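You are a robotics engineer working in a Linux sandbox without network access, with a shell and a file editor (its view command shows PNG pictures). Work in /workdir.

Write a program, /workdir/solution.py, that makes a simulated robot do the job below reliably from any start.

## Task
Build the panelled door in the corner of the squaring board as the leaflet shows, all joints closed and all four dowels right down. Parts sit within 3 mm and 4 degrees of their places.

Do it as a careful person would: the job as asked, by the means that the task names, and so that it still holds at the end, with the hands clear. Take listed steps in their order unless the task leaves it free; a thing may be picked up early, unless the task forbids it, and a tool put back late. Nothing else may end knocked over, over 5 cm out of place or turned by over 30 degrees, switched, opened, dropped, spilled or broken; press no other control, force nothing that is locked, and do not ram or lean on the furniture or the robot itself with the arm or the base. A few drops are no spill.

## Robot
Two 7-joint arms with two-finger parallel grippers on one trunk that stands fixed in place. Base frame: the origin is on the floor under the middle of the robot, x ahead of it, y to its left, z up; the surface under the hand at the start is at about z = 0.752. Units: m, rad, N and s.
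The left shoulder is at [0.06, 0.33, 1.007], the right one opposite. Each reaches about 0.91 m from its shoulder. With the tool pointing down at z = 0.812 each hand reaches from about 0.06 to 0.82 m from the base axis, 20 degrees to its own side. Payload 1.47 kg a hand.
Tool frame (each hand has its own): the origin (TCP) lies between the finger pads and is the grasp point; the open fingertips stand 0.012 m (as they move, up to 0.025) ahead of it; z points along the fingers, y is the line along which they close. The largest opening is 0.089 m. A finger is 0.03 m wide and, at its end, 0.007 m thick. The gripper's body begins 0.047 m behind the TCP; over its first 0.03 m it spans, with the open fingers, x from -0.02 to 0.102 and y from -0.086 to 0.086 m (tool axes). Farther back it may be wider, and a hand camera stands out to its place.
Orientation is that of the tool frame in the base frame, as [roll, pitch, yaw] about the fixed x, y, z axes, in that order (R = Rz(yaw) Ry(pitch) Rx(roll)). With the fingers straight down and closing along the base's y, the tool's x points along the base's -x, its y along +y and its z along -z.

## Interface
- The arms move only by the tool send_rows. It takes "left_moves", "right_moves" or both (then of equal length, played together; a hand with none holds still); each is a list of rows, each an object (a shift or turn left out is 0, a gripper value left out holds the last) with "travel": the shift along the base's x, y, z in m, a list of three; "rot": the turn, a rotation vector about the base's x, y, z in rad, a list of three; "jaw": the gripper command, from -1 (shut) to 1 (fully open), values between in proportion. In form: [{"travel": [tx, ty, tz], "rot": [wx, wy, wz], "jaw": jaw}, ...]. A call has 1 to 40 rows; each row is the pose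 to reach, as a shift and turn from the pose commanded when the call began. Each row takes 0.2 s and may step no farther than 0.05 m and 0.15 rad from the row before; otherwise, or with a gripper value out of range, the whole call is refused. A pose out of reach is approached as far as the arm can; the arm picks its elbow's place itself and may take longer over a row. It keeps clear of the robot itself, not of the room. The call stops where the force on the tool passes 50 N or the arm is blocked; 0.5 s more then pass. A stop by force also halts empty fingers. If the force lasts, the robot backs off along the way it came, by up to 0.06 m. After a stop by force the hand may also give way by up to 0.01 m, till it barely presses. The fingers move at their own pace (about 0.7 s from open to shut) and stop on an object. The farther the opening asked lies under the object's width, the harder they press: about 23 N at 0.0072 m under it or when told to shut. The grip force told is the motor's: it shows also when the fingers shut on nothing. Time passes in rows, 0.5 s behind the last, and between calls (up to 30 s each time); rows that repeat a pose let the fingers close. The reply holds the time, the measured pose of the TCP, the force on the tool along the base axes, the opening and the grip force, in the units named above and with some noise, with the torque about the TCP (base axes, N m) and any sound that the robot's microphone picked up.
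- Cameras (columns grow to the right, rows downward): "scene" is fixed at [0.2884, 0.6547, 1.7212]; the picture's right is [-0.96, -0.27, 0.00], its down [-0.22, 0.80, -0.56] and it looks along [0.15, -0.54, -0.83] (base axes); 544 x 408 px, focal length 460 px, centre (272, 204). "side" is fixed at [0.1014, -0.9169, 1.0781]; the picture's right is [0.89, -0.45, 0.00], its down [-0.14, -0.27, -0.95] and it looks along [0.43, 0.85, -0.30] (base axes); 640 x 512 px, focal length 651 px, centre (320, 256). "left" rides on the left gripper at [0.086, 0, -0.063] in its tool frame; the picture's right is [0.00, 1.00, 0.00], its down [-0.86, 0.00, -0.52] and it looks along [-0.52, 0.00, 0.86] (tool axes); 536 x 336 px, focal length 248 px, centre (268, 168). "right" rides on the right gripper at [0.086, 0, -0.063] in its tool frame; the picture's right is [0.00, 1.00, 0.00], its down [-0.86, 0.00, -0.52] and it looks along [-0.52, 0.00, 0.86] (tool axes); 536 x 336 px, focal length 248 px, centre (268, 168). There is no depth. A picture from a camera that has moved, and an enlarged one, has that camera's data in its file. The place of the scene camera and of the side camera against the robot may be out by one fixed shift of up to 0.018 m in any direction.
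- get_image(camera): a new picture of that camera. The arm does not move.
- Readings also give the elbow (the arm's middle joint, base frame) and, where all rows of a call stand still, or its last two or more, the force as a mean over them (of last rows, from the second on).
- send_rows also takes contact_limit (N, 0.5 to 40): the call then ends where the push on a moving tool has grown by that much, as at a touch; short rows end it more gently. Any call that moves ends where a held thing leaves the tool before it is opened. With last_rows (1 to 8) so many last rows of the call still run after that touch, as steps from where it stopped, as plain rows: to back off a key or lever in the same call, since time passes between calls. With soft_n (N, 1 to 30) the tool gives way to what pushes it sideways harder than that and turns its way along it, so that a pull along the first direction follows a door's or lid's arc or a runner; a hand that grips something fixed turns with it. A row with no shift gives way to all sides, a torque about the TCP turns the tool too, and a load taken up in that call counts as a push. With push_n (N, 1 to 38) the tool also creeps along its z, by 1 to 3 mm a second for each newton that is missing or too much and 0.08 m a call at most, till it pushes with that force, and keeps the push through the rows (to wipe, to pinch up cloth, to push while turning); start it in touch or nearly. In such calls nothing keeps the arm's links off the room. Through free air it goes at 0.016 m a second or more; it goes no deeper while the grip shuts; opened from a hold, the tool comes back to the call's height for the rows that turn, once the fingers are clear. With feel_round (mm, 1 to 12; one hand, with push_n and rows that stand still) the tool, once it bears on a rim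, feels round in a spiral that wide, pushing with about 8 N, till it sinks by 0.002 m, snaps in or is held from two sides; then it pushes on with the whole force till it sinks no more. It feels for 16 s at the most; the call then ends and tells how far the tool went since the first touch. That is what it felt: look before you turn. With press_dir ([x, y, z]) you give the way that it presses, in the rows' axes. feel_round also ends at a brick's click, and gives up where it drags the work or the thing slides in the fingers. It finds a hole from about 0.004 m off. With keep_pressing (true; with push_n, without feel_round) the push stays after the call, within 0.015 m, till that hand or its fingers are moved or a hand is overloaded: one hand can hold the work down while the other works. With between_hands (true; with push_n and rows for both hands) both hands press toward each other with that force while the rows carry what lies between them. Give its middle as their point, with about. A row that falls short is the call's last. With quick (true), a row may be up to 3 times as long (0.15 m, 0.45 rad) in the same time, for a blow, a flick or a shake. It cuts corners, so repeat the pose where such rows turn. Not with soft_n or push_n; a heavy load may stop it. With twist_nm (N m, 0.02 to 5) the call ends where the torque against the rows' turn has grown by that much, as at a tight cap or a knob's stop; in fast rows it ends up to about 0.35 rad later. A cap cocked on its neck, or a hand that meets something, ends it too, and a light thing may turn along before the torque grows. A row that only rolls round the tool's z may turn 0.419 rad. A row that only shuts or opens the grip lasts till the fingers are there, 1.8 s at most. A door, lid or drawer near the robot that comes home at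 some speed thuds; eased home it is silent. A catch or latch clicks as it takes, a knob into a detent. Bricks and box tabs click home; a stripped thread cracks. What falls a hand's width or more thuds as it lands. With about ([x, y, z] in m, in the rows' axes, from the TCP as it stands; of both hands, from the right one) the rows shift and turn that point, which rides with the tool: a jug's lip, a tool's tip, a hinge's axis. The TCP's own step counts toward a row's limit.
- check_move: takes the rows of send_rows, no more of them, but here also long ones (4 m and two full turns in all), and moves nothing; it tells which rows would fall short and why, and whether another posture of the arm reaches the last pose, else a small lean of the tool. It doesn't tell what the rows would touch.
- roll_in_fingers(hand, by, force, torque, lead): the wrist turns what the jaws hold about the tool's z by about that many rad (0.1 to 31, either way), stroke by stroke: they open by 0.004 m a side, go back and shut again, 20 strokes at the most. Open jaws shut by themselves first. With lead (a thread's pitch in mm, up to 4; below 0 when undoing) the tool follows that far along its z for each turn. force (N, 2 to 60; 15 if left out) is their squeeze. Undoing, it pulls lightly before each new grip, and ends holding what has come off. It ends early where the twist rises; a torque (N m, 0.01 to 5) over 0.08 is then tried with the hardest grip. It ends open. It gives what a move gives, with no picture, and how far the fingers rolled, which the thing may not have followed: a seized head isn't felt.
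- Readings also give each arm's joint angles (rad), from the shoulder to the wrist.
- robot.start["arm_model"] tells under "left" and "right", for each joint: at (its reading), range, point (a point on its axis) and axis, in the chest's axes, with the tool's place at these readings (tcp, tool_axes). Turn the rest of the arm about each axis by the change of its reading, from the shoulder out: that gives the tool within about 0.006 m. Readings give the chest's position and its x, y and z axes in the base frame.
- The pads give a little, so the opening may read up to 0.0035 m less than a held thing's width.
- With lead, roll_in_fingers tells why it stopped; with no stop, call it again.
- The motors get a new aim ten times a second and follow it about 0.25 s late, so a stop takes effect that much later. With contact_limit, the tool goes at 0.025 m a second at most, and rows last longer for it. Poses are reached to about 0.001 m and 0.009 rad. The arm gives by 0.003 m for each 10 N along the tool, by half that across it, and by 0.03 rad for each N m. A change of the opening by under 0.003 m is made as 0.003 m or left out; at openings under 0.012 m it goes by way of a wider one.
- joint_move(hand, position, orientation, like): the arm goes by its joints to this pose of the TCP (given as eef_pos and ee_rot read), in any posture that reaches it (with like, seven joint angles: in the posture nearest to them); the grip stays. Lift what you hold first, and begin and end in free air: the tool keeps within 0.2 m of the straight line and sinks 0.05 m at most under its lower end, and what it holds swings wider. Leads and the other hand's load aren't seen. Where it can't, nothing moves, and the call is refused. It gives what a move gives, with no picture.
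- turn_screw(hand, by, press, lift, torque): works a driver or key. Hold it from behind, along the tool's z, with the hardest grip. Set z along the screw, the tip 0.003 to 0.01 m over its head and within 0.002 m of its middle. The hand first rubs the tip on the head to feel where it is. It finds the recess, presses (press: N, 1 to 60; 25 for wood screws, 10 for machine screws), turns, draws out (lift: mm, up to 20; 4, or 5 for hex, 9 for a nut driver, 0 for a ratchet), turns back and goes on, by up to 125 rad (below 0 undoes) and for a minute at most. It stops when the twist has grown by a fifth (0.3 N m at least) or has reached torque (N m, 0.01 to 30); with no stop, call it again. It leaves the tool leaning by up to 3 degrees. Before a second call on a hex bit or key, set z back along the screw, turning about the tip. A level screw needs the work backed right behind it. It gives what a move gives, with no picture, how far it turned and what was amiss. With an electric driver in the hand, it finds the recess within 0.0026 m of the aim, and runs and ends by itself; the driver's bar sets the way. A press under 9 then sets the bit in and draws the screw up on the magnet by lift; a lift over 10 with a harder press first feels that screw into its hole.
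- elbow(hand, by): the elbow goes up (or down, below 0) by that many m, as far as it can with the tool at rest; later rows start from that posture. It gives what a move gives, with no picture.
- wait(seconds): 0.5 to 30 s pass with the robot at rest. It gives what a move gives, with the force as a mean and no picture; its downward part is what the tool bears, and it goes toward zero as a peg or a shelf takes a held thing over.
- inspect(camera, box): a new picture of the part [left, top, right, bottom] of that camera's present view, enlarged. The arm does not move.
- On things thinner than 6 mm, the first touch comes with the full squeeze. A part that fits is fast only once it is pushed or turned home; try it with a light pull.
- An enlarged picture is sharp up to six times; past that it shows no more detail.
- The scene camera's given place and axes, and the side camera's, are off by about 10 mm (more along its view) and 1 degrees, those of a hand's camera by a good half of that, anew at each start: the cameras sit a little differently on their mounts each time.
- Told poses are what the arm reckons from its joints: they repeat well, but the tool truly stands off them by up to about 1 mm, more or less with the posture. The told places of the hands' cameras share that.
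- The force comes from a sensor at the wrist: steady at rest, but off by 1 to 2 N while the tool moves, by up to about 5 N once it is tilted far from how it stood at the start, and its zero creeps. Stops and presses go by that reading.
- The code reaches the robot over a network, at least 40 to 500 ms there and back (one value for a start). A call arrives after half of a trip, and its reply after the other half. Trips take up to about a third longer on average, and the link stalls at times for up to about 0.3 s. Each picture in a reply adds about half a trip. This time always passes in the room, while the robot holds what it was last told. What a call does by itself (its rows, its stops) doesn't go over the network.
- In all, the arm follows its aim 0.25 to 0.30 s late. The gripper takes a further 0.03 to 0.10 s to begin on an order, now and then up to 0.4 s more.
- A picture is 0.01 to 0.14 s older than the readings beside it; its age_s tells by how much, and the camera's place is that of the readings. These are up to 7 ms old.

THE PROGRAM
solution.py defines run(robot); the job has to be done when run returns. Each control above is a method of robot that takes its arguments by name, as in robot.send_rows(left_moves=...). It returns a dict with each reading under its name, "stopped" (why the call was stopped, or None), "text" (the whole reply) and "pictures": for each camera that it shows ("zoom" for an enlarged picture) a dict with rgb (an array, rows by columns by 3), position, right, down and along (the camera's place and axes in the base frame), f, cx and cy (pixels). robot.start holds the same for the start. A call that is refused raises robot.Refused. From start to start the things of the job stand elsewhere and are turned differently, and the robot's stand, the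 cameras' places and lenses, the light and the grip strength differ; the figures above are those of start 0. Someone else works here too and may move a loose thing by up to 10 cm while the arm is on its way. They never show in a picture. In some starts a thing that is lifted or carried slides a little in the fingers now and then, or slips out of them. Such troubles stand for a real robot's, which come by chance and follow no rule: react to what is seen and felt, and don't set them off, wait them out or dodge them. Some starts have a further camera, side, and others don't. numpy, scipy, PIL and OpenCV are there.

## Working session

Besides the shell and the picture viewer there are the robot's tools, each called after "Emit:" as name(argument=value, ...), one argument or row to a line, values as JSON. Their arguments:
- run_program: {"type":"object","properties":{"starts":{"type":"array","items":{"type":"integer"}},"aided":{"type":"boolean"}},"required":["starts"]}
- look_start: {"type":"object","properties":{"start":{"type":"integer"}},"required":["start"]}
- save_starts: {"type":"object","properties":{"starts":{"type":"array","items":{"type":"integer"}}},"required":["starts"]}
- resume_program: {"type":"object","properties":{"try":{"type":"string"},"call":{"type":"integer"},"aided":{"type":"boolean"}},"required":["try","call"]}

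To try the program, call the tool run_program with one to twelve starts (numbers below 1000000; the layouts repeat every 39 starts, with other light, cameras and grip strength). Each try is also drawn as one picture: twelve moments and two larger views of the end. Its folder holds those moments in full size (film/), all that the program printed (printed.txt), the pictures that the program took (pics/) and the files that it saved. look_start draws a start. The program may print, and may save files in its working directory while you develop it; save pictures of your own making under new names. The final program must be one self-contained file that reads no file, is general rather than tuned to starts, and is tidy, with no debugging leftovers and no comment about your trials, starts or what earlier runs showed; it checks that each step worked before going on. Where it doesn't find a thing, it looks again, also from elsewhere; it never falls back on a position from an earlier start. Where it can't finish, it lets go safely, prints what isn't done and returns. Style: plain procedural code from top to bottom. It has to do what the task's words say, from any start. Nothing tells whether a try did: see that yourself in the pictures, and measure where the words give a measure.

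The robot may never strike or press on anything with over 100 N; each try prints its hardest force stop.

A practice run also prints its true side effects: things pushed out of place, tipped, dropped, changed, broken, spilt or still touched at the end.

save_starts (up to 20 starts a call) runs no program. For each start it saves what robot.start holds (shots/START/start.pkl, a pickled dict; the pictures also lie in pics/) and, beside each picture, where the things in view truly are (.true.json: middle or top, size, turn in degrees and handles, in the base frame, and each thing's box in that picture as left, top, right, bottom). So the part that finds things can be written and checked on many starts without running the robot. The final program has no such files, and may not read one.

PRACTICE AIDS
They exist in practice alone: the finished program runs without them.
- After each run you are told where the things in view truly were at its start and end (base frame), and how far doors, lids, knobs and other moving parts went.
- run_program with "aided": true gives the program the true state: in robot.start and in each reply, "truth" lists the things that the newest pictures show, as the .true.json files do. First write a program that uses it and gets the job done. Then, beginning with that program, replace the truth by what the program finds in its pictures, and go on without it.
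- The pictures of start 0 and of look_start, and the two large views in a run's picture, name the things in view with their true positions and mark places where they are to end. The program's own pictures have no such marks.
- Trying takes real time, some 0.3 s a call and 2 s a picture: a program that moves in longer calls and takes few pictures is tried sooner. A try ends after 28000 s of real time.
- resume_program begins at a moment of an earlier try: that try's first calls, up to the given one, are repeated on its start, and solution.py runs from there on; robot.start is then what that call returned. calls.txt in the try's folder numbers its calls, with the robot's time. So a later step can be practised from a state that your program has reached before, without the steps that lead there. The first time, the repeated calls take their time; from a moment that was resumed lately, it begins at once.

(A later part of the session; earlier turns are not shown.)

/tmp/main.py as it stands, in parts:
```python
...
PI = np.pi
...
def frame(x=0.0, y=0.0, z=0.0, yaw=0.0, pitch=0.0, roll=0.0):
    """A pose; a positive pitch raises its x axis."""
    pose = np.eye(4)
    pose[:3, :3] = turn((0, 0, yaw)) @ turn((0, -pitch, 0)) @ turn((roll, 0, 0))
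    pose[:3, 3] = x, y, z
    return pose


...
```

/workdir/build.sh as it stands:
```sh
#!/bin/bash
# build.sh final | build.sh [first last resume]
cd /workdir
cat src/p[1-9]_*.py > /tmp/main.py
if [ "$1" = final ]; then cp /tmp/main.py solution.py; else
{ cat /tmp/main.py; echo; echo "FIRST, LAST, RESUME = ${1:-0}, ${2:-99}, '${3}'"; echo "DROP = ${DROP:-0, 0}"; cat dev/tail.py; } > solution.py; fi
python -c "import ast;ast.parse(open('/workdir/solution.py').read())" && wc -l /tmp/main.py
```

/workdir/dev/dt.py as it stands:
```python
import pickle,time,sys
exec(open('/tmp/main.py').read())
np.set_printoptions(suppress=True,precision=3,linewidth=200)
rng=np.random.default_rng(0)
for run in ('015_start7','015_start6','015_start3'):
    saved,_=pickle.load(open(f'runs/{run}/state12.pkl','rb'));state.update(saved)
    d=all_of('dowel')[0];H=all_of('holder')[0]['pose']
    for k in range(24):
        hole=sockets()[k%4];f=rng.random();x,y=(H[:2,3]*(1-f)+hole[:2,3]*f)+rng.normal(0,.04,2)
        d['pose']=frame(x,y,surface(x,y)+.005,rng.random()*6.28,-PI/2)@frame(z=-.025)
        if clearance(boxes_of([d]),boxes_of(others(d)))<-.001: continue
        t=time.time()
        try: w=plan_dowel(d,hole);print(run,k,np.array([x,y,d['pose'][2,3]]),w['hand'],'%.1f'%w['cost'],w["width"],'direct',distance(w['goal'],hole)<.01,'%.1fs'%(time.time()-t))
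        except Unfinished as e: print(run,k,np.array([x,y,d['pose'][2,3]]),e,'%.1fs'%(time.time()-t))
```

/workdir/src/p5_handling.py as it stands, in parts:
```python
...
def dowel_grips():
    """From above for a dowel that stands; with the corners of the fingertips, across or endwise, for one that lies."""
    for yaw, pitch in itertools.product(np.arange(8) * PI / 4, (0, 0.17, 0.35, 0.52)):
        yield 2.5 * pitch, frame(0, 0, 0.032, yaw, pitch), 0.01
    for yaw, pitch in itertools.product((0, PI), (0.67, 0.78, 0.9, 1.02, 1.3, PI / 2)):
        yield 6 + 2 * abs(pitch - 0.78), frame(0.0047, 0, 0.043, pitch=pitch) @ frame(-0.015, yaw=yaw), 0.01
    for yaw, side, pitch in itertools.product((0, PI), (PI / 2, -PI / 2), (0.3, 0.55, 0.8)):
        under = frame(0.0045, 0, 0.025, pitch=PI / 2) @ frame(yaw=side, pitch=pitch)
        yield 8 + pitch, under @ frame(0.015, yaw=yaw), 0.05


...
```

```bash
cd /workdir && python - <<'E'
s=open('src/p5_handling.py').read()
s=s.replace('''(PI / 2, -PI / 2), (0.3, 0.55, 0.8)):
        under = frame(0.0045, 0, 0.025, pitch=PI / 2) @ frame(yaw=side, pitch=pitch)
        yield 8 + pitch, under @ frame(0.015, yaw=yaw), 0.05''','''(PI / 2, -PI / 2), (0, 0.3, 0.55, 0.8)):
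        under = frame(0.0045, 0, 0.025, pitch=PI / 2) @ frame(yaw=side) @ frame(0.004 * (pitch - 1), pitch=pitch)
        yield 8 + pitch, under @ frame(0.015, yaw=yaw), 0.05''')
open('src/p5_handling.py','w').write(s)
E
./build.sh; sed -i 's/except Unfinished as e: print(run,k,/except Unfinished as e: print(run,k,board_place(frame(x,y)),d["pose"][:3,2],relative(H,frame(x,y))[:2,3],/' dev/dt.py;  python dev/dt.py | grep -v "direct True"
```

```text
1437 /tmp/main.py
015_start7 5 [-0.072 -0.237] [-0.604 -0.797  0.   ] [ 0.046 -0.05 ] [0.818 0.382 0.745] a dowel cannot be taken to its hole 2.3s
015_start7 8 [0.781 0.392 0.769] left 10.5 0.05 direct False 2.0s
015_start7 9 [0.738 0.189 0.745] left 8.4 0.01 direct False 0.5s
015_start7 11 [0.676 0.267 0.745] left 8.5 0.01 direct False 6.1s
015_start7 17 [0.661 0.226 0.745] left 8.4 0.01 direct False 1.6s
015_start7 21 [0.759 0.057 0.769] left 10.8 0.05 direct False 2.5s
015_start6 4 [0.623 0.063 0.745] right 8.3 0.01 direct False 9.0s
015_start6 11 [ 0.056 -0.172] [0.964 0.267 0.   ] [-0.005  0.058] [0.592 0.167 0.745] a dowel cannot be taken to its hole 4.5s
015_start3 16 [0.759 0.175 0.745] left 9.2 0.05 direct False 2.0s
015_start3 22 [0.613 0.097 0.745] right 8.3 0.05 direct False 5.3s
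```

```bash
cd /workdir && DROP="0.2, 0.7" ./build.sh
```

```text
1437 /tmp/main.py
```

Emit:
run_program(
  starts=[10,11,12,13,14,15,16,17,18,19,42,45],
  aided=true,
)

```text
start 10: the program ran to its end; ended at 1507 s after 925 calls; force stops 0; side effects: none; picture: runs/019_start10/film.png
truly, at the start (base frame, m): door stile middle [0.495, 0.058, 0.75], turned 2.0 degrees; end rail middle [0.42, 0.22, 0.75], turned -90.0 degrees; short muntin middle [0.681, -0.421, 0.75], turned 101.0 degrees; raised panel middle [0.551, -0.45, 0.75], turned -178.0 degrees; raised panel middle [0.392, -0.392, 0.75], turned 117.0 degrees; door stile middle [0.522, 0.136, 0.75], turned 175.0 degrees; end rail middle [0.459, 0.358, 0.75], turned 136.0 degrees; short muntin middle [0.534, -0.366, 0.75], turned 16.0 degrees; raised panel middle [0.503, -0.642, 0.75], turned -116.0 degrees; raised panel middle [0.375, -0.558, 0.75], turned -17.0 degrees; lock rail middle [0.71, -0.55, 0.75], turned 90.0 degrees; walnut dowel middle [0.653, 0.292, 0.771], turned -122.0 degrees; walnut dowel middle [0.69, 0.268, 0.771], turned -122.0 degrees; walnut dowel middle [0.629, 0.255, 0.771], turned -122.0 degrees; walnut dowel middle [0.667, 0.231, 0.771], turned -122.0 degrees; peg holder middle [0.66, 0.262, 0.752], turned -122.0 degrees
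truly, at the end (base frame, m): door stile middle [0.465, -0.15, 0.762], turned 90.0 degrees; end rail middle [0.545, -0.025, 0.762], turned -90.0 degrees; short muntin middle [0.547, -0.212, 0.762], turned -90.0 degrees; raised panel middle [0.584, -0.213, 0.762], turned -90.0 degrees; raised panel middle [0.583, -0.088, 0.762], turned -90.0 degrees; door stile middle [0.626, -0.15, 0.762], turned -90.0 degrees; end rail middle [0.545, -0.274, 0.762], turned 90.0 degrees; short muntin middle [0.546, -0.087, 0.762], turned 90.0 degrees; raised panel middle [0.51, -0.213, 0.762], turned 90.0 degrees; raised panel middle [0.509, -0.088, 0.762], turned 90.0 degrees; lock rail middle [0.545, -0.15, 0.762], turned 90.0 degrees; walnut dowel middle [0.469, -0.025, 0.777], turned 179.0 degrees; walnut dowel middle [0.545, -0.148, 0.777], turned -91.0 degrees; walnut dowel middle [0.621, -0.275, 0.777], turned 173.0 degrees; walnut dowel middle [0.621, -0.025, 0.777], turned -121.0 degrees

start 11: the program ran to its end; ended at 195 s after 101 calls; force stops 0; side effects: none; picture: runs/019_start11/film.png
truly, at the start (base frame, m): door stile middle [0.585, 0.197, 0.75], turned 21.0 degrees; end rail middle [0.506, 0.328, 0.75], turned -89.0 degrees; short muntin middle [0.652, -0.285, 0.75], turned -99.0 degrees; raised panel middle [0.582, -0.278, 0.75], turned -90.0 degrees; raised panel middle [0.465, -0.267, 0.75], turned 2.0 degrees; door stile middle [0.64, 0.501, 0.75], turned 9.0 degrees; end rail middle [0.549, 0.396, 0.75], turned -97.0 degrees; short muntin middle [0.711, -0.496, 0.75], turned 61.0 degrees; raised panel middle [0.558, -0.423, 0.75], turned -90.0 degrees; raised panel middle [0.459, -0.404, 0.75], turned 5.0 degrees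; lock rail middle [0.766, -0.323, 0.75], turned 177.0 degrees; walnut dowel middle [0.686, 0.397, 0.771], turned -98.0 degrees; walnut dowel middle [0.729, 0.392, 0.771], turned -98.0 degrees; walnut dowel middle [0.68, 0.354, 0.771], turned -98.0 degrees; walnut dowel middle [0.723, 0.348, 0.771], turned -98.0 degrees; peg holder middle [0.705, 0.373, 0.752], turned -98.0 degrees
truly, at the end (base frame, m): door stile middle [0.542, 0.014, 0.762], turned -51.0 degrees; end rail middle [0.506, 0.328, 0.75], turned -89.0 degrees; short muntin middle [0.652, -0.285, 0.75], turned -99.0 degrees; raised panel middle [0.582, -0.278, 0.75], turned -90.0 degrees; raised panel middle [0.465, -0.267, 0.75], turned 2.0 degrees; door stile middle [0.64, 0.501, 0.75], turned 9.0 degrees; end rail middle [0.549, 0.396, 0.75], turned -97.0 degrees; short muntin middle [0.711, -0.496, 0.75], turned 61.0 degrees; raised panel middle [0.558, -0.423, 0.75], turned -90.0 degrees; raised panel middle [0.459, -0.404, 0.75], turned 5.0 degrees; lock rail middle [0.766, -0.323, 0.75], turned 177.0 degrees; walnut dowel middle [0.686, 0.397, 0.771], turned -98.0 degrees; walnut dowel middle [0.729, 0.392, 0.771], turned -98.0 degrees; walnut dowel middle [0.68, 0.354, 0.771], turned -98.0 degrees; walnut dowel middle [0.723, 0.348, 0.771], turned -98.0 degrees
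Stopped: the stile is lost. Not done: the first stile, the left rail, the right rail, the lock rail, the left far panel, the right far panel, the left muntin, the right muntin, the left near panel, the right near panel, the second stile, the dowels, the last check.

start 12: the program ran to its end; ended at 310 s after 157 calls; force stops 0; side effects: none; picture: runs/019_start12/film.png
truly, at the start (base frame, m): door stile middle [0.52, 0.106, 0.75], turned -2.0 degrees; end rail middle [0.436, 0.344, 0.75], turned 88.0 degrees; short muntin middle [0.749, -0.387, 0.75], turned 7.0 degrees; raised panel middle [0.467, -0.331, 0.75], turned -84.0 degrees; raised panel middle [0.372, -0.33, 0.75], turned -80.0 degrees; door stile middle [0.479, 0.192, 0.75], turned -2.0 degrees; end rail middle [0.749, 0.259, 0.75], turned -1.0 degrees; short muntin middle [0.517, -0.599, 0.75], turned 42.0 degrees; raised panel middle [0.378, -0.448, 0.75], turned -176.0 degrees; raised panel middle [0.38, -0.566, 0.75], turned -107.0 degrees; lock rail middle [0.578, -0.423, 0.75], turned 17.0 degrees; walnut dowel middle [0.571, 0.343, 0.771], turned -85.0 degrees; walnut dowel middle [0.615, 0.347, 0.771], turned -85.0 degrees; walnut dowel middle [0.575, 0.299, 0.771], turned -85.0 degrees; walnut dowel middle [0.619, 0.303, 0.771], turned -85.0 degrees; peg holder middle [0.595, 0.323, 0.752], turned -85.0 degrees
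truly, at the end (base frame, m): door stile middle [0.52, 0.106, 0.75], turned -2.0 degrees; end rail middle [0.436, 0.344, 0.75], turned 88.0 degrees; short muntin middle [0.749, -0.387, 0.75], turned 7.0 degrees; raised panel middle [0.467, -0.331, 0.75], turned -84.0 degrees; raised panel middle [0.372, -0.33, 0.75], turned -80.0 degrees; door stile middle [0.556, -0.103, 0.762], turned -89.0 degrees; end rail middle [0.749, 0.259, 0.75], turned -1.0 degrees; short muntin middle [0.517, -0.599, 0.75], turned 42.0 degrees; raised panel middle [0.378, -0.448, 0.75], turned -176.0 degrees; raised panel middle [0.38, -0.566, 0.75], turned -107.0 degrees; lock rail middle [0.578, -0.423, 0.75], turned 17.0 degrees; walnut dowel middle [0.571, 0.343, 0.771], turned -85.0 degrees; walnut dowel middle [0.615, 0.347, 0.771], turned -85.0 degrees; walnut dowel middle [0.575, 0.299, 0.771], turned -85.0 degrees; walnut dowel middle [0.619, 0.303, 0.771], turned -85.0 degrees; peg holder middle [0.595, 0.323, 0.752], turned -85.0 degrees
Stopped: the stile is lost. Not done: the first stile, the left rail, the right rail, the lock rail, the left far panel, the right far panel, the left muntin, the right muntin, the left near panel, the right near panel, the second stile, the dowels, the last check.

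start 13: the program ran to its end; ended at 1689 s after 1031 calls; force stops 0; side effects: none; picture: runs/019_start13/film.png
truly, at the start (base frame, m): door stile middle [0.639, 0.226, 0.75], turned -4.0 degrees; end rail middle [0.535, 0.364, 0.75], turned -90.0 degrees; short muntin middle [0.644, -0.231, 0.75], turned -88.0 degrees; raised panel middle [0.57, -0.225, 0.75], turned -83.0 degrees; raised panel middle [0.473, -0.289, 0.75], turned -105.0 degrees; door stile middle [0.608, 0.304, 0.75], turned 0.0 degrees; end rail middle [0.525, 0.522, 0.75], turned 180.0 degrees; short muntin middle [0.848, -0.306, 0.75], turned 55.0 degrees; raised panel middle [0.622, -0.383, 0.75], turned -93.0 degrees; raised panel middle [0.543, -0.506, 0.75], turned 161.0 degrees; lock rail middle [0.706, -0.262, 0.75], turned 6.0 degrees; walnut dowel middle [0.718, 0.41, 0.771], turned -87.0 degrees; walnut dowel middle [0.762, 0.412, 0.771], turned -87.0 degrees; walnut dowel middle [0.72, 0.366, 0.771], turned -87.0 degrees; walnut dowel middle [0.764, 0.368, 0.771], turned -87.0 degrees
truly, at the end (base frame, m): door stile middle [0.726, -0.003, 0.762], turned -90.0 degrees; end rail middle [0.645, -0.13, 0.762], turned 91.0 degrees; short muntin middle [0.647, 0.058, 0.762], turned -89.0 degrees; raised panel middle [0.684, 0.06, 0.762], turned -89.0 degrees; raised panel middle [0.684, -0.066, 0.762], turned -90.0 degrees; door stile middle [0.563, -0.005, 0.762], turned 90.0 degrees; end rail middle [0.645, 0.121, 0.762], turned -89.0 degrees; short muntin middle [0.647, -0.067, 0.762], turned 90.0 degrees; raised panel middle [0.608, 0.058, 0.762], turned 91.0 degrees; raised panel middle [0.61, -0.068, 0.762], turned -90.0 degrees; lock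 rail middle [0.645, -0.004, 0.762], turned -89.0 degrees; walnut dowel middle [0.718, 0.41, 0.771], turned -88.0 degrees; walnut dowel middle [0.762, 0.412, 0.771], turned -87.0 degrees; walnut dowel middle [0.57, -0.125, 0.777], turned -135.0 degrees; walnut dowel middle [0.764, 0.368, 0.771], turned -88.0 degrees
Stopped: a dowel does not go down. Not done: the dowels, the last check.

start 14: the program ran to its end; ended at 199 s after 101 calls; force stops 0; side effects: none; picture: runs/019_start14/film.png
truly, at the start (base frame, m): door stile middle [0.635, 0.164, 0.75], turned -6.0 degrees; end rail middle [0.519, 0.326, 0.75], turned -91.0 degrees; short muntin middle [0.642, -0.299, 0.75], turned -84.0 degrees; raised panel middle [0.559, -0.328, 0.75], turned -96.0 degrees; raised panel middle [0.472, -0.289, 0.75], turned 94.0 degrees; door stile middle [0.649, 0.237, 0.75], turned -179.0 degrees; end rail middle [0.486, 0.496, 0.75], turned -34.0 degrees; short muntin middle [0.642, -0.431, 0.75], turned -90.0 degrees; raised panel middle [0.541, -0.469, 0.75], turned -75.0 degrees; raised panel middle [0.442, -0.496, 0.75], turned -73.0 degrees; lock rail middle [0.716, -0.379, 0.75], turned -173.0 degrees; walnut dowel middle [0.705, 0.381, 0.771], turned -75.0 degrees; walnut dowel middle [0.748, 0.392, 0.771], turned -75.0 degrees; walnut dowel middle [0.716, 0.338, 0.771], turned -75.0 degrees; walnut dowel middle [0.759, 0.349, 0.771], turned -75.0 degrees
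truly, at the end (base frame, m): door stile middle [0.545, -0.03, 0.762], turned -76.0 degrees; end rail middle [0.519, 0.326, 0.75], turned -91.0 degrees; short muntin middle [0.642, -0.299, 0.75], turned -84.0 degrees; raised panel middle [0.559, -0.328, 0.75], turned -96.0 degrees; raised panel middle [0.472, -0.289, 0.75], turned 94.0 degrees; door stile middle [0.649, 0.237, 0.75], turned -179.0 degrees; end rail middle [0.486, 0.496, 0.75], turned -34.0 degrees; short muntin middle [0.642, -0.431, 0.75], turned -90.0 degrees; raised panel middle [0.541, -0.469, 0.75], turned -75.0 degrees; raised panel middle [0.442, -0.496, 0.75], turned -73.0 degrees; lock rail middle [0.716, -0.379, 0.75], turned -173.0 degrees; walnut dowel middle [0.705, 0.381, 0.771], turned -75.0 degrees; walnut dowel middle [0.748, 0.392, 0.771], turned -75.0 degrees; walnut dowel middle [0.716, 0.338, 0.771], turned -75.0 degrees; walnut dowel middle [0.759, 0.349, 0.771], turned -75.0 degrees
Stopped: the stile is lost. Not done: the first stile, the left rail, the right rail, the lock rail, the left far panel, the right far panel, the left muntin, the right muntin, the left near panel, the right near panel, the second stile, the dowels, the last check.

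start 15: the program ran to its end; ended at 1240 s after 722 calls; force stops 0; side effects: none; picture: runs/019_start15/film.png
truly, at the start (base frame, m): door stile middle [0.672, 0.331, 0.75], turned -2.0 degrees; end rail middle [0.492, 0.16, 0.75], turned -87.0 degrees; short muntin middle [0.681, -0.454, 0.75], turned 144.0 degrees; raised panel middle [0.528, -0.433, 0.75], turned -81.0 degrees; raised panel middle [0.43, -0.442, 0.75], turned 93.0 degrees; door stile middle [0.547, 0.08, 0.75], turned 175.0 degrees; end rail middle [0.512, 0.255, 0.75], turned -96.0 degrees; short muntin middle [0.709, -0.598, 0.75], turned -139.0 degrees; raised panel middle [0.555, -0.62, 0.75], turned -79.0 degrees; raised panel middle [0.449, -0.569, 0.75], turned -55.0 degrees; lock rail middle [0.826, -0.436, 0.75], turned 154.0 degrees; walnut dowel middle [0.654, 0.249, 0.771], turned -73.0 degrees; walnut dowel middle [0.697, 0.262, 0.771], turned -73.0 degrees; walnut dowel middle [0.667, 0.207, 0.771], turned -73.0 degrees; walnut dowel middle [0.709, 0.22, 0.771], turned -73.0 degrees; peg holder middle [0.682, 0.234, 0.752], turned -73.0 degrees
truly, at the end (base frame, m): door stile middle [0.514, -0.2, 0.762], turned 90.0 degrees; end rail middle [0.595, -0.075, 0.762], turned -90.0 degrees; short muntin middle [0.595, -0.137, 0.762], turned -90.0 degrees; raised panel middle [0.633, -0.137, 0.762], turned 90.0 degrees; raised panel middle [0.634, -0.262, 0.762], turned -90.0 degrees; door stile middle [0.676, -0.2, 0.762], turned -90.0 degrees; end rail middle [0.595, -0.325, 0.762], turned 90.0 degrees; short muntin middle [0.596, -0.262, 0.762], turned -90.0 degrees; raised panel middle [0.558, -0.262, 0.762], turned 90.0 degrees; raised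 panel middle [0.557, -0.138, 0.762], turned 90.0 degrees; lock rail middle [0.595, -0.2, 0.762], turned 90.0 degrees; walnut dowel middle [0.724, -0.184, 0.745], turned 4.0 degrees; walnut dowel middle [0.697, 0.262, 0.771], turned -73.0 degrees; walnut dowel middle [0.519, -0.326, 0.777], turned 86.0 degrees; walnut dowel middle [0.709, 0.22, 0.771], turned -73.0 degrees
Stopped: a dowel cannot be taken to its hole. Not done: the dowels, the last check.

start 16: the program ran to its end; ended at 155 s after 89 calls; force stops 0; side effects: none; picture: runs/019_start16/film.png
truly, at the start (base frame, m): door stile middle [0.608, 0.235, 0.75], turned 1.0 degrees; end rail middle [0.546, 0.39, 0.75], turned -98.0 degrees; short muntin middle [0.705, -0.264, 0.75], turned -32.0 degrees; raised panel middle [0.555, -0.248, 0.75], turned -91.0 degrees; raised panel middle [0.474, -0.25, 0.75], turned -95.0 degrees; door stile middle [0.59, 0.303, 0.75], turned -2.0 degrees; end rail middle [0.571, 0.492, 0.75], turned 92.0 degrees; short muntin middle [0.663, -0.434, 0.75], turned -2.0 degrees; raised panel middle [0.56, -0.42, 0.75], turned 84.0 degrees; raised panel middle [0.47, -0.39, 0.75], turned -87.0 degrees; lock rail middle [0.831, -0.379, 0.75], turned 76.0 degrees; walnut dowel middle [0.677, 0.416, 0.771], turned -92.0 degrees; walnut dowel middle [0.721, 0.414, 0.771], turned -92.0 degrees; walnut dowel middle [0.676, 0.372, 0.771], turned -92.0 degrees; walnut dowel middle [0.72, 0.37, 0.771], turned -92.0 degrees
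truly, at the end (base frame, m): door stile middle [0.608, 0.235, 0.75], turned 1.0 degrees; end rail middle [0.546, 0.39, 0.75], turned -98.0 degrees; short muntin middle [0.705, -0.264, 0.75], turned -32.0 degrees; raised panel middle [0.555, -0.248, 0.75], turned -91.0 degrees; raised panel middle [0.474, -0.25, 0.75], turned -95.0 degrees; door stile middle [0.59, 0.303, 0.75], turned -2.0 degrees; end rail middle [0.571, 0.492, 0.75], turned 92.0 degrees; short muntin middle [0.663, -0.434, 0.75], turned -2.0 degrees; raised panel middle [0.56, -0.42, 0.75], turned 84.0 degrees; raised panel middle [0.47, -0.39, 0.75], turned -87.0 degrees; lock rail middle [0.831, -0.379, 0.75], turned 76.0 degrees; walnut dowel middle [0.677, 0.416, 0.771], turned -92.0 degrees; walnut dowel middle [0.721, 0.414, 0.771], turned -92.0 degrees; walnut dowel middle [0.676, 0.372, 0.771], turned -92.0 degrees; walnut dowel middle [0.72, 0.37, 0.771], turned -92.0 degrees
Stopped: the squaring board was not found. Not done: finding the parts, the first stile, the left rail, the right rail, the lock rail, the left far panel, the right far panel, the left muntin, the right muntin, the left near panel, the right near panel, the second stile, the dowels, the last check.

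start 17: the program ran to its end; ended at 1460 s after 905 calls; force stops 0; side effects: none; picture: runs/019_start17/film.png
truly, at the start (base frame, m): door stile middle [0.526, 0.068, 0.75], turned 6.0 degrees; end rail middle [0.512, 0.212, 0.75], turned -92.0 degrees; short muntin middle [0.626, -0.387, 0.75], turned -105.0 degrees; raised panel middle [0.532, -0.403, 0.75], turned -86.0 degrees; raised panel middle [0.403, -0.359, 0.75], turned -48.0 degrees; door stile middle [0.567, 0.148, 0.75], turned 0.0 degrees; end rail middle [0.475, 0.369, 0.75], turned -69.0 degrees; short muntin middle [0.631, -0.51, 0.75], turned -69.0 degrees; raised panel middle [0.527, -0.52, 0.75], turned -90.0 degrees; raised panel middle [0.442, -0.53, 0.75], turned 80.0 degrees; lock rail middle [0.734, -0.486, 0.75], turned -157.0 degrees; walnut dowel middle [0.727, 0.272, 0.771], turned -116.0 degrees; walnut dowel middle [0.766, 0.253, 0.771], turned -116.0 degrees; walnut dowel middle [0.708, 0.232, 0.771], turned -116.0 degrees; walnut dowel middle [0.747, 0.213, 0.771], turned -116.0 degrees
truly, at the end (base frame, m): door stile middle [0.676, -0.15, 0.762], turned -90.0 degrees; end rail middle [0.595, -0.025, 0.762], turned -90.0 degrees; short muntin middle [0.596, -0.087, 0.762], turned -90.0 degrees; raised panel middle [0.634, -0.213, 0.762], turned 90.0 degrees; raised panel middle [0.634, -0.088, 0.762], turned 90.0 degrees; door stile middle [0.515, -0.149, 0.762], turned 90.0 degrees; end rail middle [0.595, -0.274, 0.762], turned 90.0 degrees; short muntin middle [0.597, -0.212, 0.762], turned 90.0 degrees; raised panel middle [0.558, -0.212, 0.762], turned 90.0 degrees; raised panel middle [0.558, -0.088, 0.762], turned -90.0 degrees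; lock rail middle [0.595, -0.15, 0.762], turned -90.0 degrees; walnut dowel middle [0.519, -0.024, 0.777], turned 110.0 degrees; walnut dowel middle [0.671, -0.025, 0.777], turned 77.0 degrees; walnut dowel middle [0.671, -0.275, 0.777], turned 170.0 degrees; walnut dowel middle [0.52, -0.275, 0.777], turned -150.0 degrees

start 18: the program ran to its end; ended at 1805 s after 977 calls; force stops 0; side effects: none; picture: runs/019_start18/film.png
truly, at the start (base frame, m): door stile middle [0.511, 0.266, 0.75], turned 2.0 degrees; end rail middle [0.529, 0.408, 0.75], turned -89.0 degrees; short muntin middle [0.649, -0.158, 0.75], turned 159.0 degrees; raised panel middle [0.531, -0.202, 0.75], turned -97.0 degrees; raised panel middle [0.436, -0.178, 0.75], turned -84.0 degrees; door stile middle [0.56, 0.336, 0.75], turned -1.0 degrees; end rail middle [0.522, 0.494, 0.75], turned -95.0 degrees; short muntin middle [0.597, -0.363, 0.75], turned -91.0 degrees; raised panel middle [0.499, -0.424, 0.75], turned -92.0 degrees; raised panel middle [0.409, -0.311, 0.75], turned -70.0 degrees; lock rail middle [0.706, -0.3, 0.75], turned 161.0 degrees; walnut dowel middle [0.687, 0.502, 0.771], turned -93.0 degrees; walnut dowel middle [0.731, 0.5, 0.771], turned -93.0 degrees; walnut dowel middle [0.685, 0.458, 0.771], turned -93.0 degrees; walnut dowel middle [0.729, 0.456, 0.771], turned -93.0 degrees; peg holder middle [0.708, 0.479, 0.752], turned -93.0 degrees
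truly, at the end (base frame, m): door stile middle [0.676, 0.05, 0.762], turned -90.0 degrees; end rail middle [0.596, 0.175, 0.762], turned -90.0 degrees; short muntin middle [0.596, 0.113, 0.762], turned -90.0 degrees; raised panel middle [0.633, -0.012, 0.762], turned -90.0 degrees; raised panel middle [0.634, 0.113, 0.762], turned -90.0 degrees; door stile middle [0.515, 0.05, 0.762], turned 90.0 degrees; end rail middle [0.595, -0.074, 0.762], turned 90.0 degrees; short muntin middle [0.596, -0.012, 0.762], turned 90.0 degrees; raised panel middle [0.558, -0.012, 0.762], turned 90.0 degrees; raised panel middle [0.558, 0.113, 0.762], turned 90.0 degrees; lock rail middle [0.595, 0.05, 0.762], turned 90.0 degrees; walnut dowel middle [0.519, 0.175, 0.777], turned 4.0 degrees; walnut dowel middle [0.671, 0.175, 0.777], turned -90.0 degrees; walnut dowel middle [0.519, -0.075, 0.777], turned -120.0 degrees; walnut dowel middle [0.671, -0.075, 0.777], turned -149.0 degrees

start 19: the program ran to its end; ended at 364 s after 191 calls; force stops 0; side effects: none; picture: runs/019_start19/film.png
truly, at the start (base frame, m): door stile middle [0.436, 0.22, 0.75], turned -4.0 degrees; end rail middle [0.428, 0.406, 0.75], turned -95.0 degrees; short muntin middle [0.572, -0.248, 0.75], turned -69.0 degrees; raised panel middle [0.364, -0.24, 0.75], turned -86.0 degrees; raised panel middle [0.304, -0.342, 0.75], turned 171.0 degrees; door stile middle [0.485, 0.301, 0.75], turned -1.0 degrees; end rail middle [0.452, 0.504, 0.75], turned 95.0 degrees; short muntin middle [0.488, -0.352, 0.75], turned 5.0 degrees; raised panel middle [0.514, -0.445, 0.75], turned -174.0 degrees; raised panel middle [0.379, -0.481, 0.75], turned -50.0 degrees; lock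 rail middle [0.711, -0.392, 0.75], turned 98.0 degrees; walnut dowel middle [0.592, 0.415, 0.771], turned -78.0 degrees; walnut dowel middle [0.634, 0.424, 0.771], turned -78.0 degrees; walnut dowel middle [0.601, 0.372, 0.771], turned -78.0 degrees; walnut dowel middle [0.644, 0.381, 0.771], turned -78.0 degrees; peg holder middle [0.618, 0.398, 0.752], turned -78.0 degrees
truly, at the end (base frame, m): door stile middle [0.576, 0.0, 0.762], turned -90.0 degrees; end rail middle [0.458, 0.352, 0.76], turned -49.0 degrees; short muntin middle [0.572, -0.248, 0.75], turned -69.0 degrees; raised panel middle [0.364, -0.24, 0.75], turned -86.0 degrees; raised panel middle [0.304, -0.342, 0.75], turned 171.0 degrees; door stile middle [0.485, 0.301, 0.75], turned -1.0 degrees; end rail middle [0.452, 0.504, 0.75], turned 95.0 degrees; short muntin middle [0.488, -0.352, 0.75], turned 5.0 degrees; raised panel middle [0.514, -0.445, 0.75], turned -174.0 degrees; raised panel middle [0.379, -0.481, 0.75], turned -50.0 degrees; lock rail middle [0.711, -0.392, 0.75], turned 98.0 degrees; walnut dowel middle [0.592, 0.415, 0.771], turned -78.0 degrees; walnut dowel middle [0.634, 0.424, 0.771], turned -78.0 degrees; walnut dowel middle [0.601, 0.372, 0.771], turned -78.0 degrees; walnut dowel middle [0.644, 0.381, 0.771], turned -78.0 degrees; peg holder middle [0.618, 0.398, 0.752], turned -78.0 degrees
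Stopped: the end rail is lost. Not done: the left rail, the right rail, the lock rail, the left far panel, the right far panel, the left muntin, the right muntin, the left near panel, the right near panel, the second stile, the dowels, the last check.

start 42: the program ran to its end; ended at 1726 s after 973 calls; force stops 0; side effects: none; picture: runs/019_start42/film.png
truly, at the start (base frame, m): door stile middle [0.598, 0.122, 0.75], turned -2.0 degrees; end rail middle [0.487, 0.367, 0.75], turned 33.0 degrees; short muntin middle [0.656, -0.327, 0.75], turned -86.0 degrees; raised panel middle [0.565, -0.34, 0.75], turned -90.0 degrees; raised panel middle [0.478, -0.332, 0.75], turned 105.0 degrees; door stile middle [0.6, 0.192, 0.75], turned 0.0 degrees; end rail middle [0.657, 0.398, 0.75], turned 89.0 degrees; short muntin middle [0.691, -0.55, 0.75], turned 73.0 degrees; raised panel middle [0.597, -0.445, 0.75], turned -173.0 degrees; raised panel middle [0.461, -0.488, 0.75], turned -82.0 degrees; lock rail middle [0.737, -0.381, 0.75], turned -162.0 degrees; walnut dowel middle [0.748, 0.32, 0.771], turned -96.0 degrees; walnut dowel middle [0.792, 0.316, 0.771], turned -96.0 degrees; walnut dowel middle [0.743, 0.276, 0.771], turned -96.0 degrees; walnut dowel middle [0.787, 0.272, 0.771], turned -96.0 degrees
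truly, at the end (base frame, m): door stile middle [0.726, -0.1, 0.762], turned -90.0 degrees; end rail middle [0.645, -0.224, 0.762], turned 90.0 degrees; short muntin middle [0.647, -0.037, 0.762], turned 90.0 degrees; raised panel middle [0.684, -0.162, 0.762], turned 90.0 degrees; raised panel middle [0.684, -0.038, 0.762], turned -90.0 degrees; door stile middle [0.565, -0.099, 0.762], turned 90.0 degrees; end rail middle [0.646, 0.025, 0.762], turned -90.0 degrees; short muntin middle [0.647, -0.162, 0.762], turned -90.0 degrees; raised panel middle [0.609, -0.038, 0.762], turned -90.0 degrees; raised panel middle [0.609, -0.162, 0.762], turned 89.0 degrees; lock rail middle [0.645, -0.1, 0.762], turned -90.0 degrees; walnut dowel middle [0.569, 0.025, 0.777], turned 148.0 degrees; walnut dowel middle [0.721, 0.025, 0.777], turned -27.0 degrees; walnut dowel middle [0.569, -0.225, 0.777], turned 9.0 degrees; walnut dowel middle [0.721, -0.225, 0.777], turned 117.0 degrees

start 45: the program ran to its end; ended at 348 s after 210 calls; force stops 0; side effects: none; picture: runs/019_start45/film.png
truly, at the start (base frame, m): door stile middle [0.497, 0.071, 0.75], turned 0.0 degrees; end rail middle [0.426, 0.198, 0.75], turned -90.0 degrees; short muntin middle [0.619, -0.394, 0.75], turned 92.0 degrees; raised panel middle [0.428, -0.404, 0.75], turned -90.0 degrees; raised panel middle [0.344, -0.365, 0.75], turned 104.0 degrees; door stile middle [0.503, 0.135, 0.75], turned 3.0 degrees; end rail middle [0.546, 0.323, 0.75], turned -84.0 degrees; short muntin middle [0.703, -0.342, 0.75], turned 90.0 degrees; raised panel middle [0.5, -0.543, 0.75], turned -87.0 degrees; raised panel middle [0.367, -0.551, 0.75], turned -107.0 degrees; lock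 rail middle [0.781, -0.458, 0.75], turned 173.0 degrees; walnut dowel middle [0.573, 0.249, 0.771], turned -96.0 degrees; walnut dowel middle [0.617, 0.245, 0.771], turned -96.0 degrees; walnut dowel middle [0.568, 0.206, 0.771], turned -96.0 degrees; walnut dowel middle [0.612, 0.201, 0.771], turned -96.0 degrees; peg holder middle [0.592, 0.225, 0.752], turned -96.0 degrees
truly, at the end (base frame, m): door stile middle [0.626, -0.15, 0.762], turned -90.0 degrees; end rail middle [0.545, -0.026, 0.762], turned -90.0 degrees; short muntin middle [0.619, -0.394, 0.75], turned 92.0 degrees; raised panel middle [0.428, -0.404, 0.75], turned -90.0 degrees; raised panel middle [0.344, -0.365, 0.75], turned 104.0 degrees; door stile middle [0.503, 0.135, 0.75], turned 3.0 degrees; end rail middle [0.556, -0.068, 0.777], turned 124.0 degrees; short muntin middle [0.703, -0.342, 0.75], turned 90.0 degrees; raised panel middle [0.5, -0.543, 0.75], turned -87.0 degrees; raised panel middle [0.367, -0.551, 0.75], turned -107.0 degrees; lock rail middle [0.781, -0.458, 0.75], turned 173.0 degrees; walnut dowel middle [0.573, 0.249, 0.771], turned -96.0 degrees; walnut dowel middle [0.617, 0.245, 0.771], turned -96.0 degrees; walnut dowel middle [0.568, 0.206, 0.771], turned -96.0 degrees; walnut dowel middle [0.612, 0.201, 0.771], turned -96.0 degrees
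Stopped: a place cannot be looked at. Not done: the right rail, the lock rail, the left far panel, the right far panel, the left muntin, the right muntin, the left near panel, the right near panel, the second stile, the dowels, the last check.
```

```bash
cd /workdir; for s in 11 12 14 19 45; do echo "=== $s"; grep -nE "====|!!|take|find_again|confirm|drag|groove" runs/019_start$s/log.txt | tail -14 | cut -c1-200; done; grep picture runs/019_start16/log.txt | tr '\n' ' '
```

```text
=== 11
3:==== step 0 finding the parts after call 2 real 5 cpu 2
69:==== step 1 the first stile after call 62 real 181 cpu 32
70:>take left stile cost 0.1 shift 0 z 27.1 ypr [0. 0. 0.] open 54 from (584.8 197.6 740.0 20.7) to B(220.0 156.0 0.0 90.0)
74: confirm True stile (584.8 197.7 740.0 20.8) moved 0.1 [1. 1. 1.] 0.71 truth-est(-0.0 -0.7 0.0 0 tilt 0)
78:<take True
85: >find_again ('left', 'stile', 'B(195.8 102.0 0.0 113.7)')
95:  confirm False stile B(194.5 97.4 0.0 114.5) moved 4.8 [0.07 0.06 0.23] 0.28 truth-est(-18.2 -2.8 0.0 14 tilt 0)
105:  confirm False stile B(193.2 99.4 0.0 114.1) moved 3.7 [0.1  0.07 0.27] 0.4 truth-est(-20.4 -3.4 0.0 15 tilt 0)
109:==== end 101 real 342 cpu 71
=== 12
4:==== step 0 finding the parts after call 3 real 4 cpu 1
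97:==== step 1 the first stile after call 98 real 314 cpu 77
98:>take right stile cost 0.5 shift 0 z 27.1 ypr [0. 0. 0.] open 54 from (479.6 192.1 740.0 -1.9) to B(220.0 156.0 0.0 90.0)
102: confirm True stile (479.4 192.3 740.0 -1.9) moved 0.3 [1.   1.   0.75] 0.68 truth-est(-0.4 -0.3 0.0 -0 tilt 0)
106:<take True
115: confirm True stile B(219.5 154.3 0.0 89.9) moved 2.0 [1.   1.   0.62] 0.67 truth-est(1.8 -0.8 0.0 0 tilt 0)
140:confirm False stile B(28.1 140.2 0.0 90.0) moved 5.0 [0.17 0.5  0.12] 0.22 truth-est(9.0 -63.2 0.0 1 tilt 0)
141:>find_again ('right', 'stile', 'B(29.2 145.0 0.0 90.0)')
150: confirm False stile B(29.9 143.2 0.0 90.4) moved 2.0 [0.28 0.17 0.02] 0.62 truth-est(5.5 -61.5 0.0 1 tilt 0)
160: confirm False stile B(30.3 145.9 0.0 89.9) moved 1.4 [0.38 0.17 0.06] 0.83 truth-est(3.3 -61.0 0.0 1 tilt 0)
163:==== end 157 real 530 cpu 119
=== 14
3:==== step 0 finding the parts after call 2 real 4 cpu 1
68:==== step 1 the first stile after call 61 real 175 cpu 33
69:>take left stile cost 0.1 shift 0 z 27.1 ypr [0. 0. 0.] open 54 from (635.1 163.5 740.0 -5.7) to B(220.0 156.0 0.0 90.0)
73: confirm True stile (635.3 163.9 740.0 -5.6) moved 0.5 [1. 1. 1.] 0.71 truth-est(-0.3 0.1 0.0 -0 tilt 0)
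77:<take True
80: !! DROP INJECTED at row 10 of 14 B(220.3 156.7 47.1 90.0)
84: >find_again ('left', 'stile', 'B(220.2 156.7 0.0 90.0)')
94:  confirm False stile B(216.8 155.0 0.0 91.0) moved 3.8 [0.13 0.29 0.12] 0.47 truth-est(-29.3 15.1 0.0 13 tilt 0)
104:  confirm False stile B(219.6 155.1 0.0 89.6) moved 1.7 [0.08 0.26 0.15] 0.37 truth-est(-29.8 17.2 0.0 14 tilt 0)
108:==== end 101 real 343 cpu 65
=== 19
157:confirm True stile B(19.9 144.9 0.0 90.0) moved 1.0 [1. 1. 1.] 1.0 truth-est(0.8 0.3 0.0 0 tilt 0)
158:==== step 2 the left rail after call 140 real 447 cpu 74
165:confirm True end rail (426.1 404.7 740.0 175.5) moved 1.2 [1. 1. 1.] 1.0 truth-est(-1.8 -1.5 0.0 180 tilt 0)
166:groove 1 0.139 truth-est(-1.8 -1.5 0.0 180 tilt 0)
170:confirm True end rail (426.6 405.6 740.0 175.6) moved 1.1 [1. 1. 1.] 1.0 truth-est(-1.3 -0.5 0.0 179 tilt 0)
171:groove -1 -0.005 truth-est(-1.3 -0.5 0.0 179 tilt 0)
172:>take left end rail cost 0.0 shift 0 z 27.1 ypr [0. 0. 0.] open 54 from (426.6 405.6 740.0 -4.4) to B(150.0 45.0 0.0 180.0)
176: confirm True end rail (426.8 404.9 740.0 -4.5) moved 0.8 [1. 1. 1.] 1.0 truth-est(1.1 1.2 0.0 -1 tilt 0)
180:<take True
183: !! DROP INJECTED at row 3 of 12 (466.9 229.3 807.9 -2.0)
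187: >find_again ('left', 'end rail', '(466.8 229.3 740.0 -2.0)')
197:  confirm False end rail (463.3 228.1 740.0 -2.6) moved 3.7 [0.1  0.   0.06] 0.25 truth-est(-11.0 123.5 0.0 44 tilt 90)
207:  confirm False end rail (465.4 228.8 740.0 -2.9) moved 1.4 [0.08 0.   0.1 ] 0.23 truth-est(-13.6 122.6 0.0 44 tilt 90)
211:==== end 191 real 578 cpu 108
=== 45
198:confirm True end rail (542.6 324.1 740.0 5.8) moved 0.6 [1. 1. 1.] 1.0 truth-est(3.2 -1.4 0.0 0 tilt 0)
199:groove 1 -0.015 truth-est(3.2 -1.4 0.0 0 tilt 0)
203:confirm True end rail (542.9 323.6 740.0 5.8) moved 0.5 [1. 1. 1.] 1.0 truth-est(3.0 -0.9 0.0 0 tilt 0)
204:groove -1 0.121 truth-est(3.0 -0.9 0.0 0 tilt 0)
205:>take left end rail cost 2.0 shift 28 z 30.8 ypr [ 0. 20.  0.] open 54 from (542.9 323.6 740.0 5.8) to B(150.0 260.0 0.0 0.0)
209: confirm True end rail (542.4 323.4 740.0 5.8) moved 0.6 [1. 1. 1.] 0.97 truth-est(3.6 -0.7 0.0 0 tilt 0)
213:<take True
216: !! DROP INJECTED at row 20 of 30 B(131.3 153.0 109.1 28.8)
220: >find_again ('left', 'end rail', 'B(106.4 139.5 0.0 28.7)')
230:  confirm False end rail B(104.1 138.1 0.0 26.8) moved 2.7 [0.11 0.   0.04] 0.23 truth-est(-46.5 -59.2 -5.0 7 tilt 15)
231: <find_again ('B(90.4 61.3 14.9 -147.9)', 'tilt 15', 'truth-est(-4.4 -6.8 -18.5 180 tilt 15)')
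239:confirm True end rail B(90.1 61.2 14.9 -148.1) moved 0.3 [0.87 0.9  0.94] 0.89 truth-est(-4.6 -6.7 -18.5 180 tilt 15)
240:groove 1 0.791 truth-est(-4.6 -6.7 -18.5 180 tilt 15)
244:==== end 210 real 532 cpu 70
#7 picture right #11 picture right #15 picture right #19 picture right #23 picture right #27 picture right #31 picture right #38 picture left #42 picture left #46 picture left #50 picture left #54 picture left #58 picture left #62 picture left #66 picture left #70 picture left #74 picture left #78 picture left #82 picture left #86 picture left 
```

```bash
cd /workdir && python dev/sh.py 019_start16 0.75 $(grep picture runs/019_start16/log.txt | sed 's/#//; s/ pic.*//' | tr '\n' ' ')
```

```text
(no output)
```

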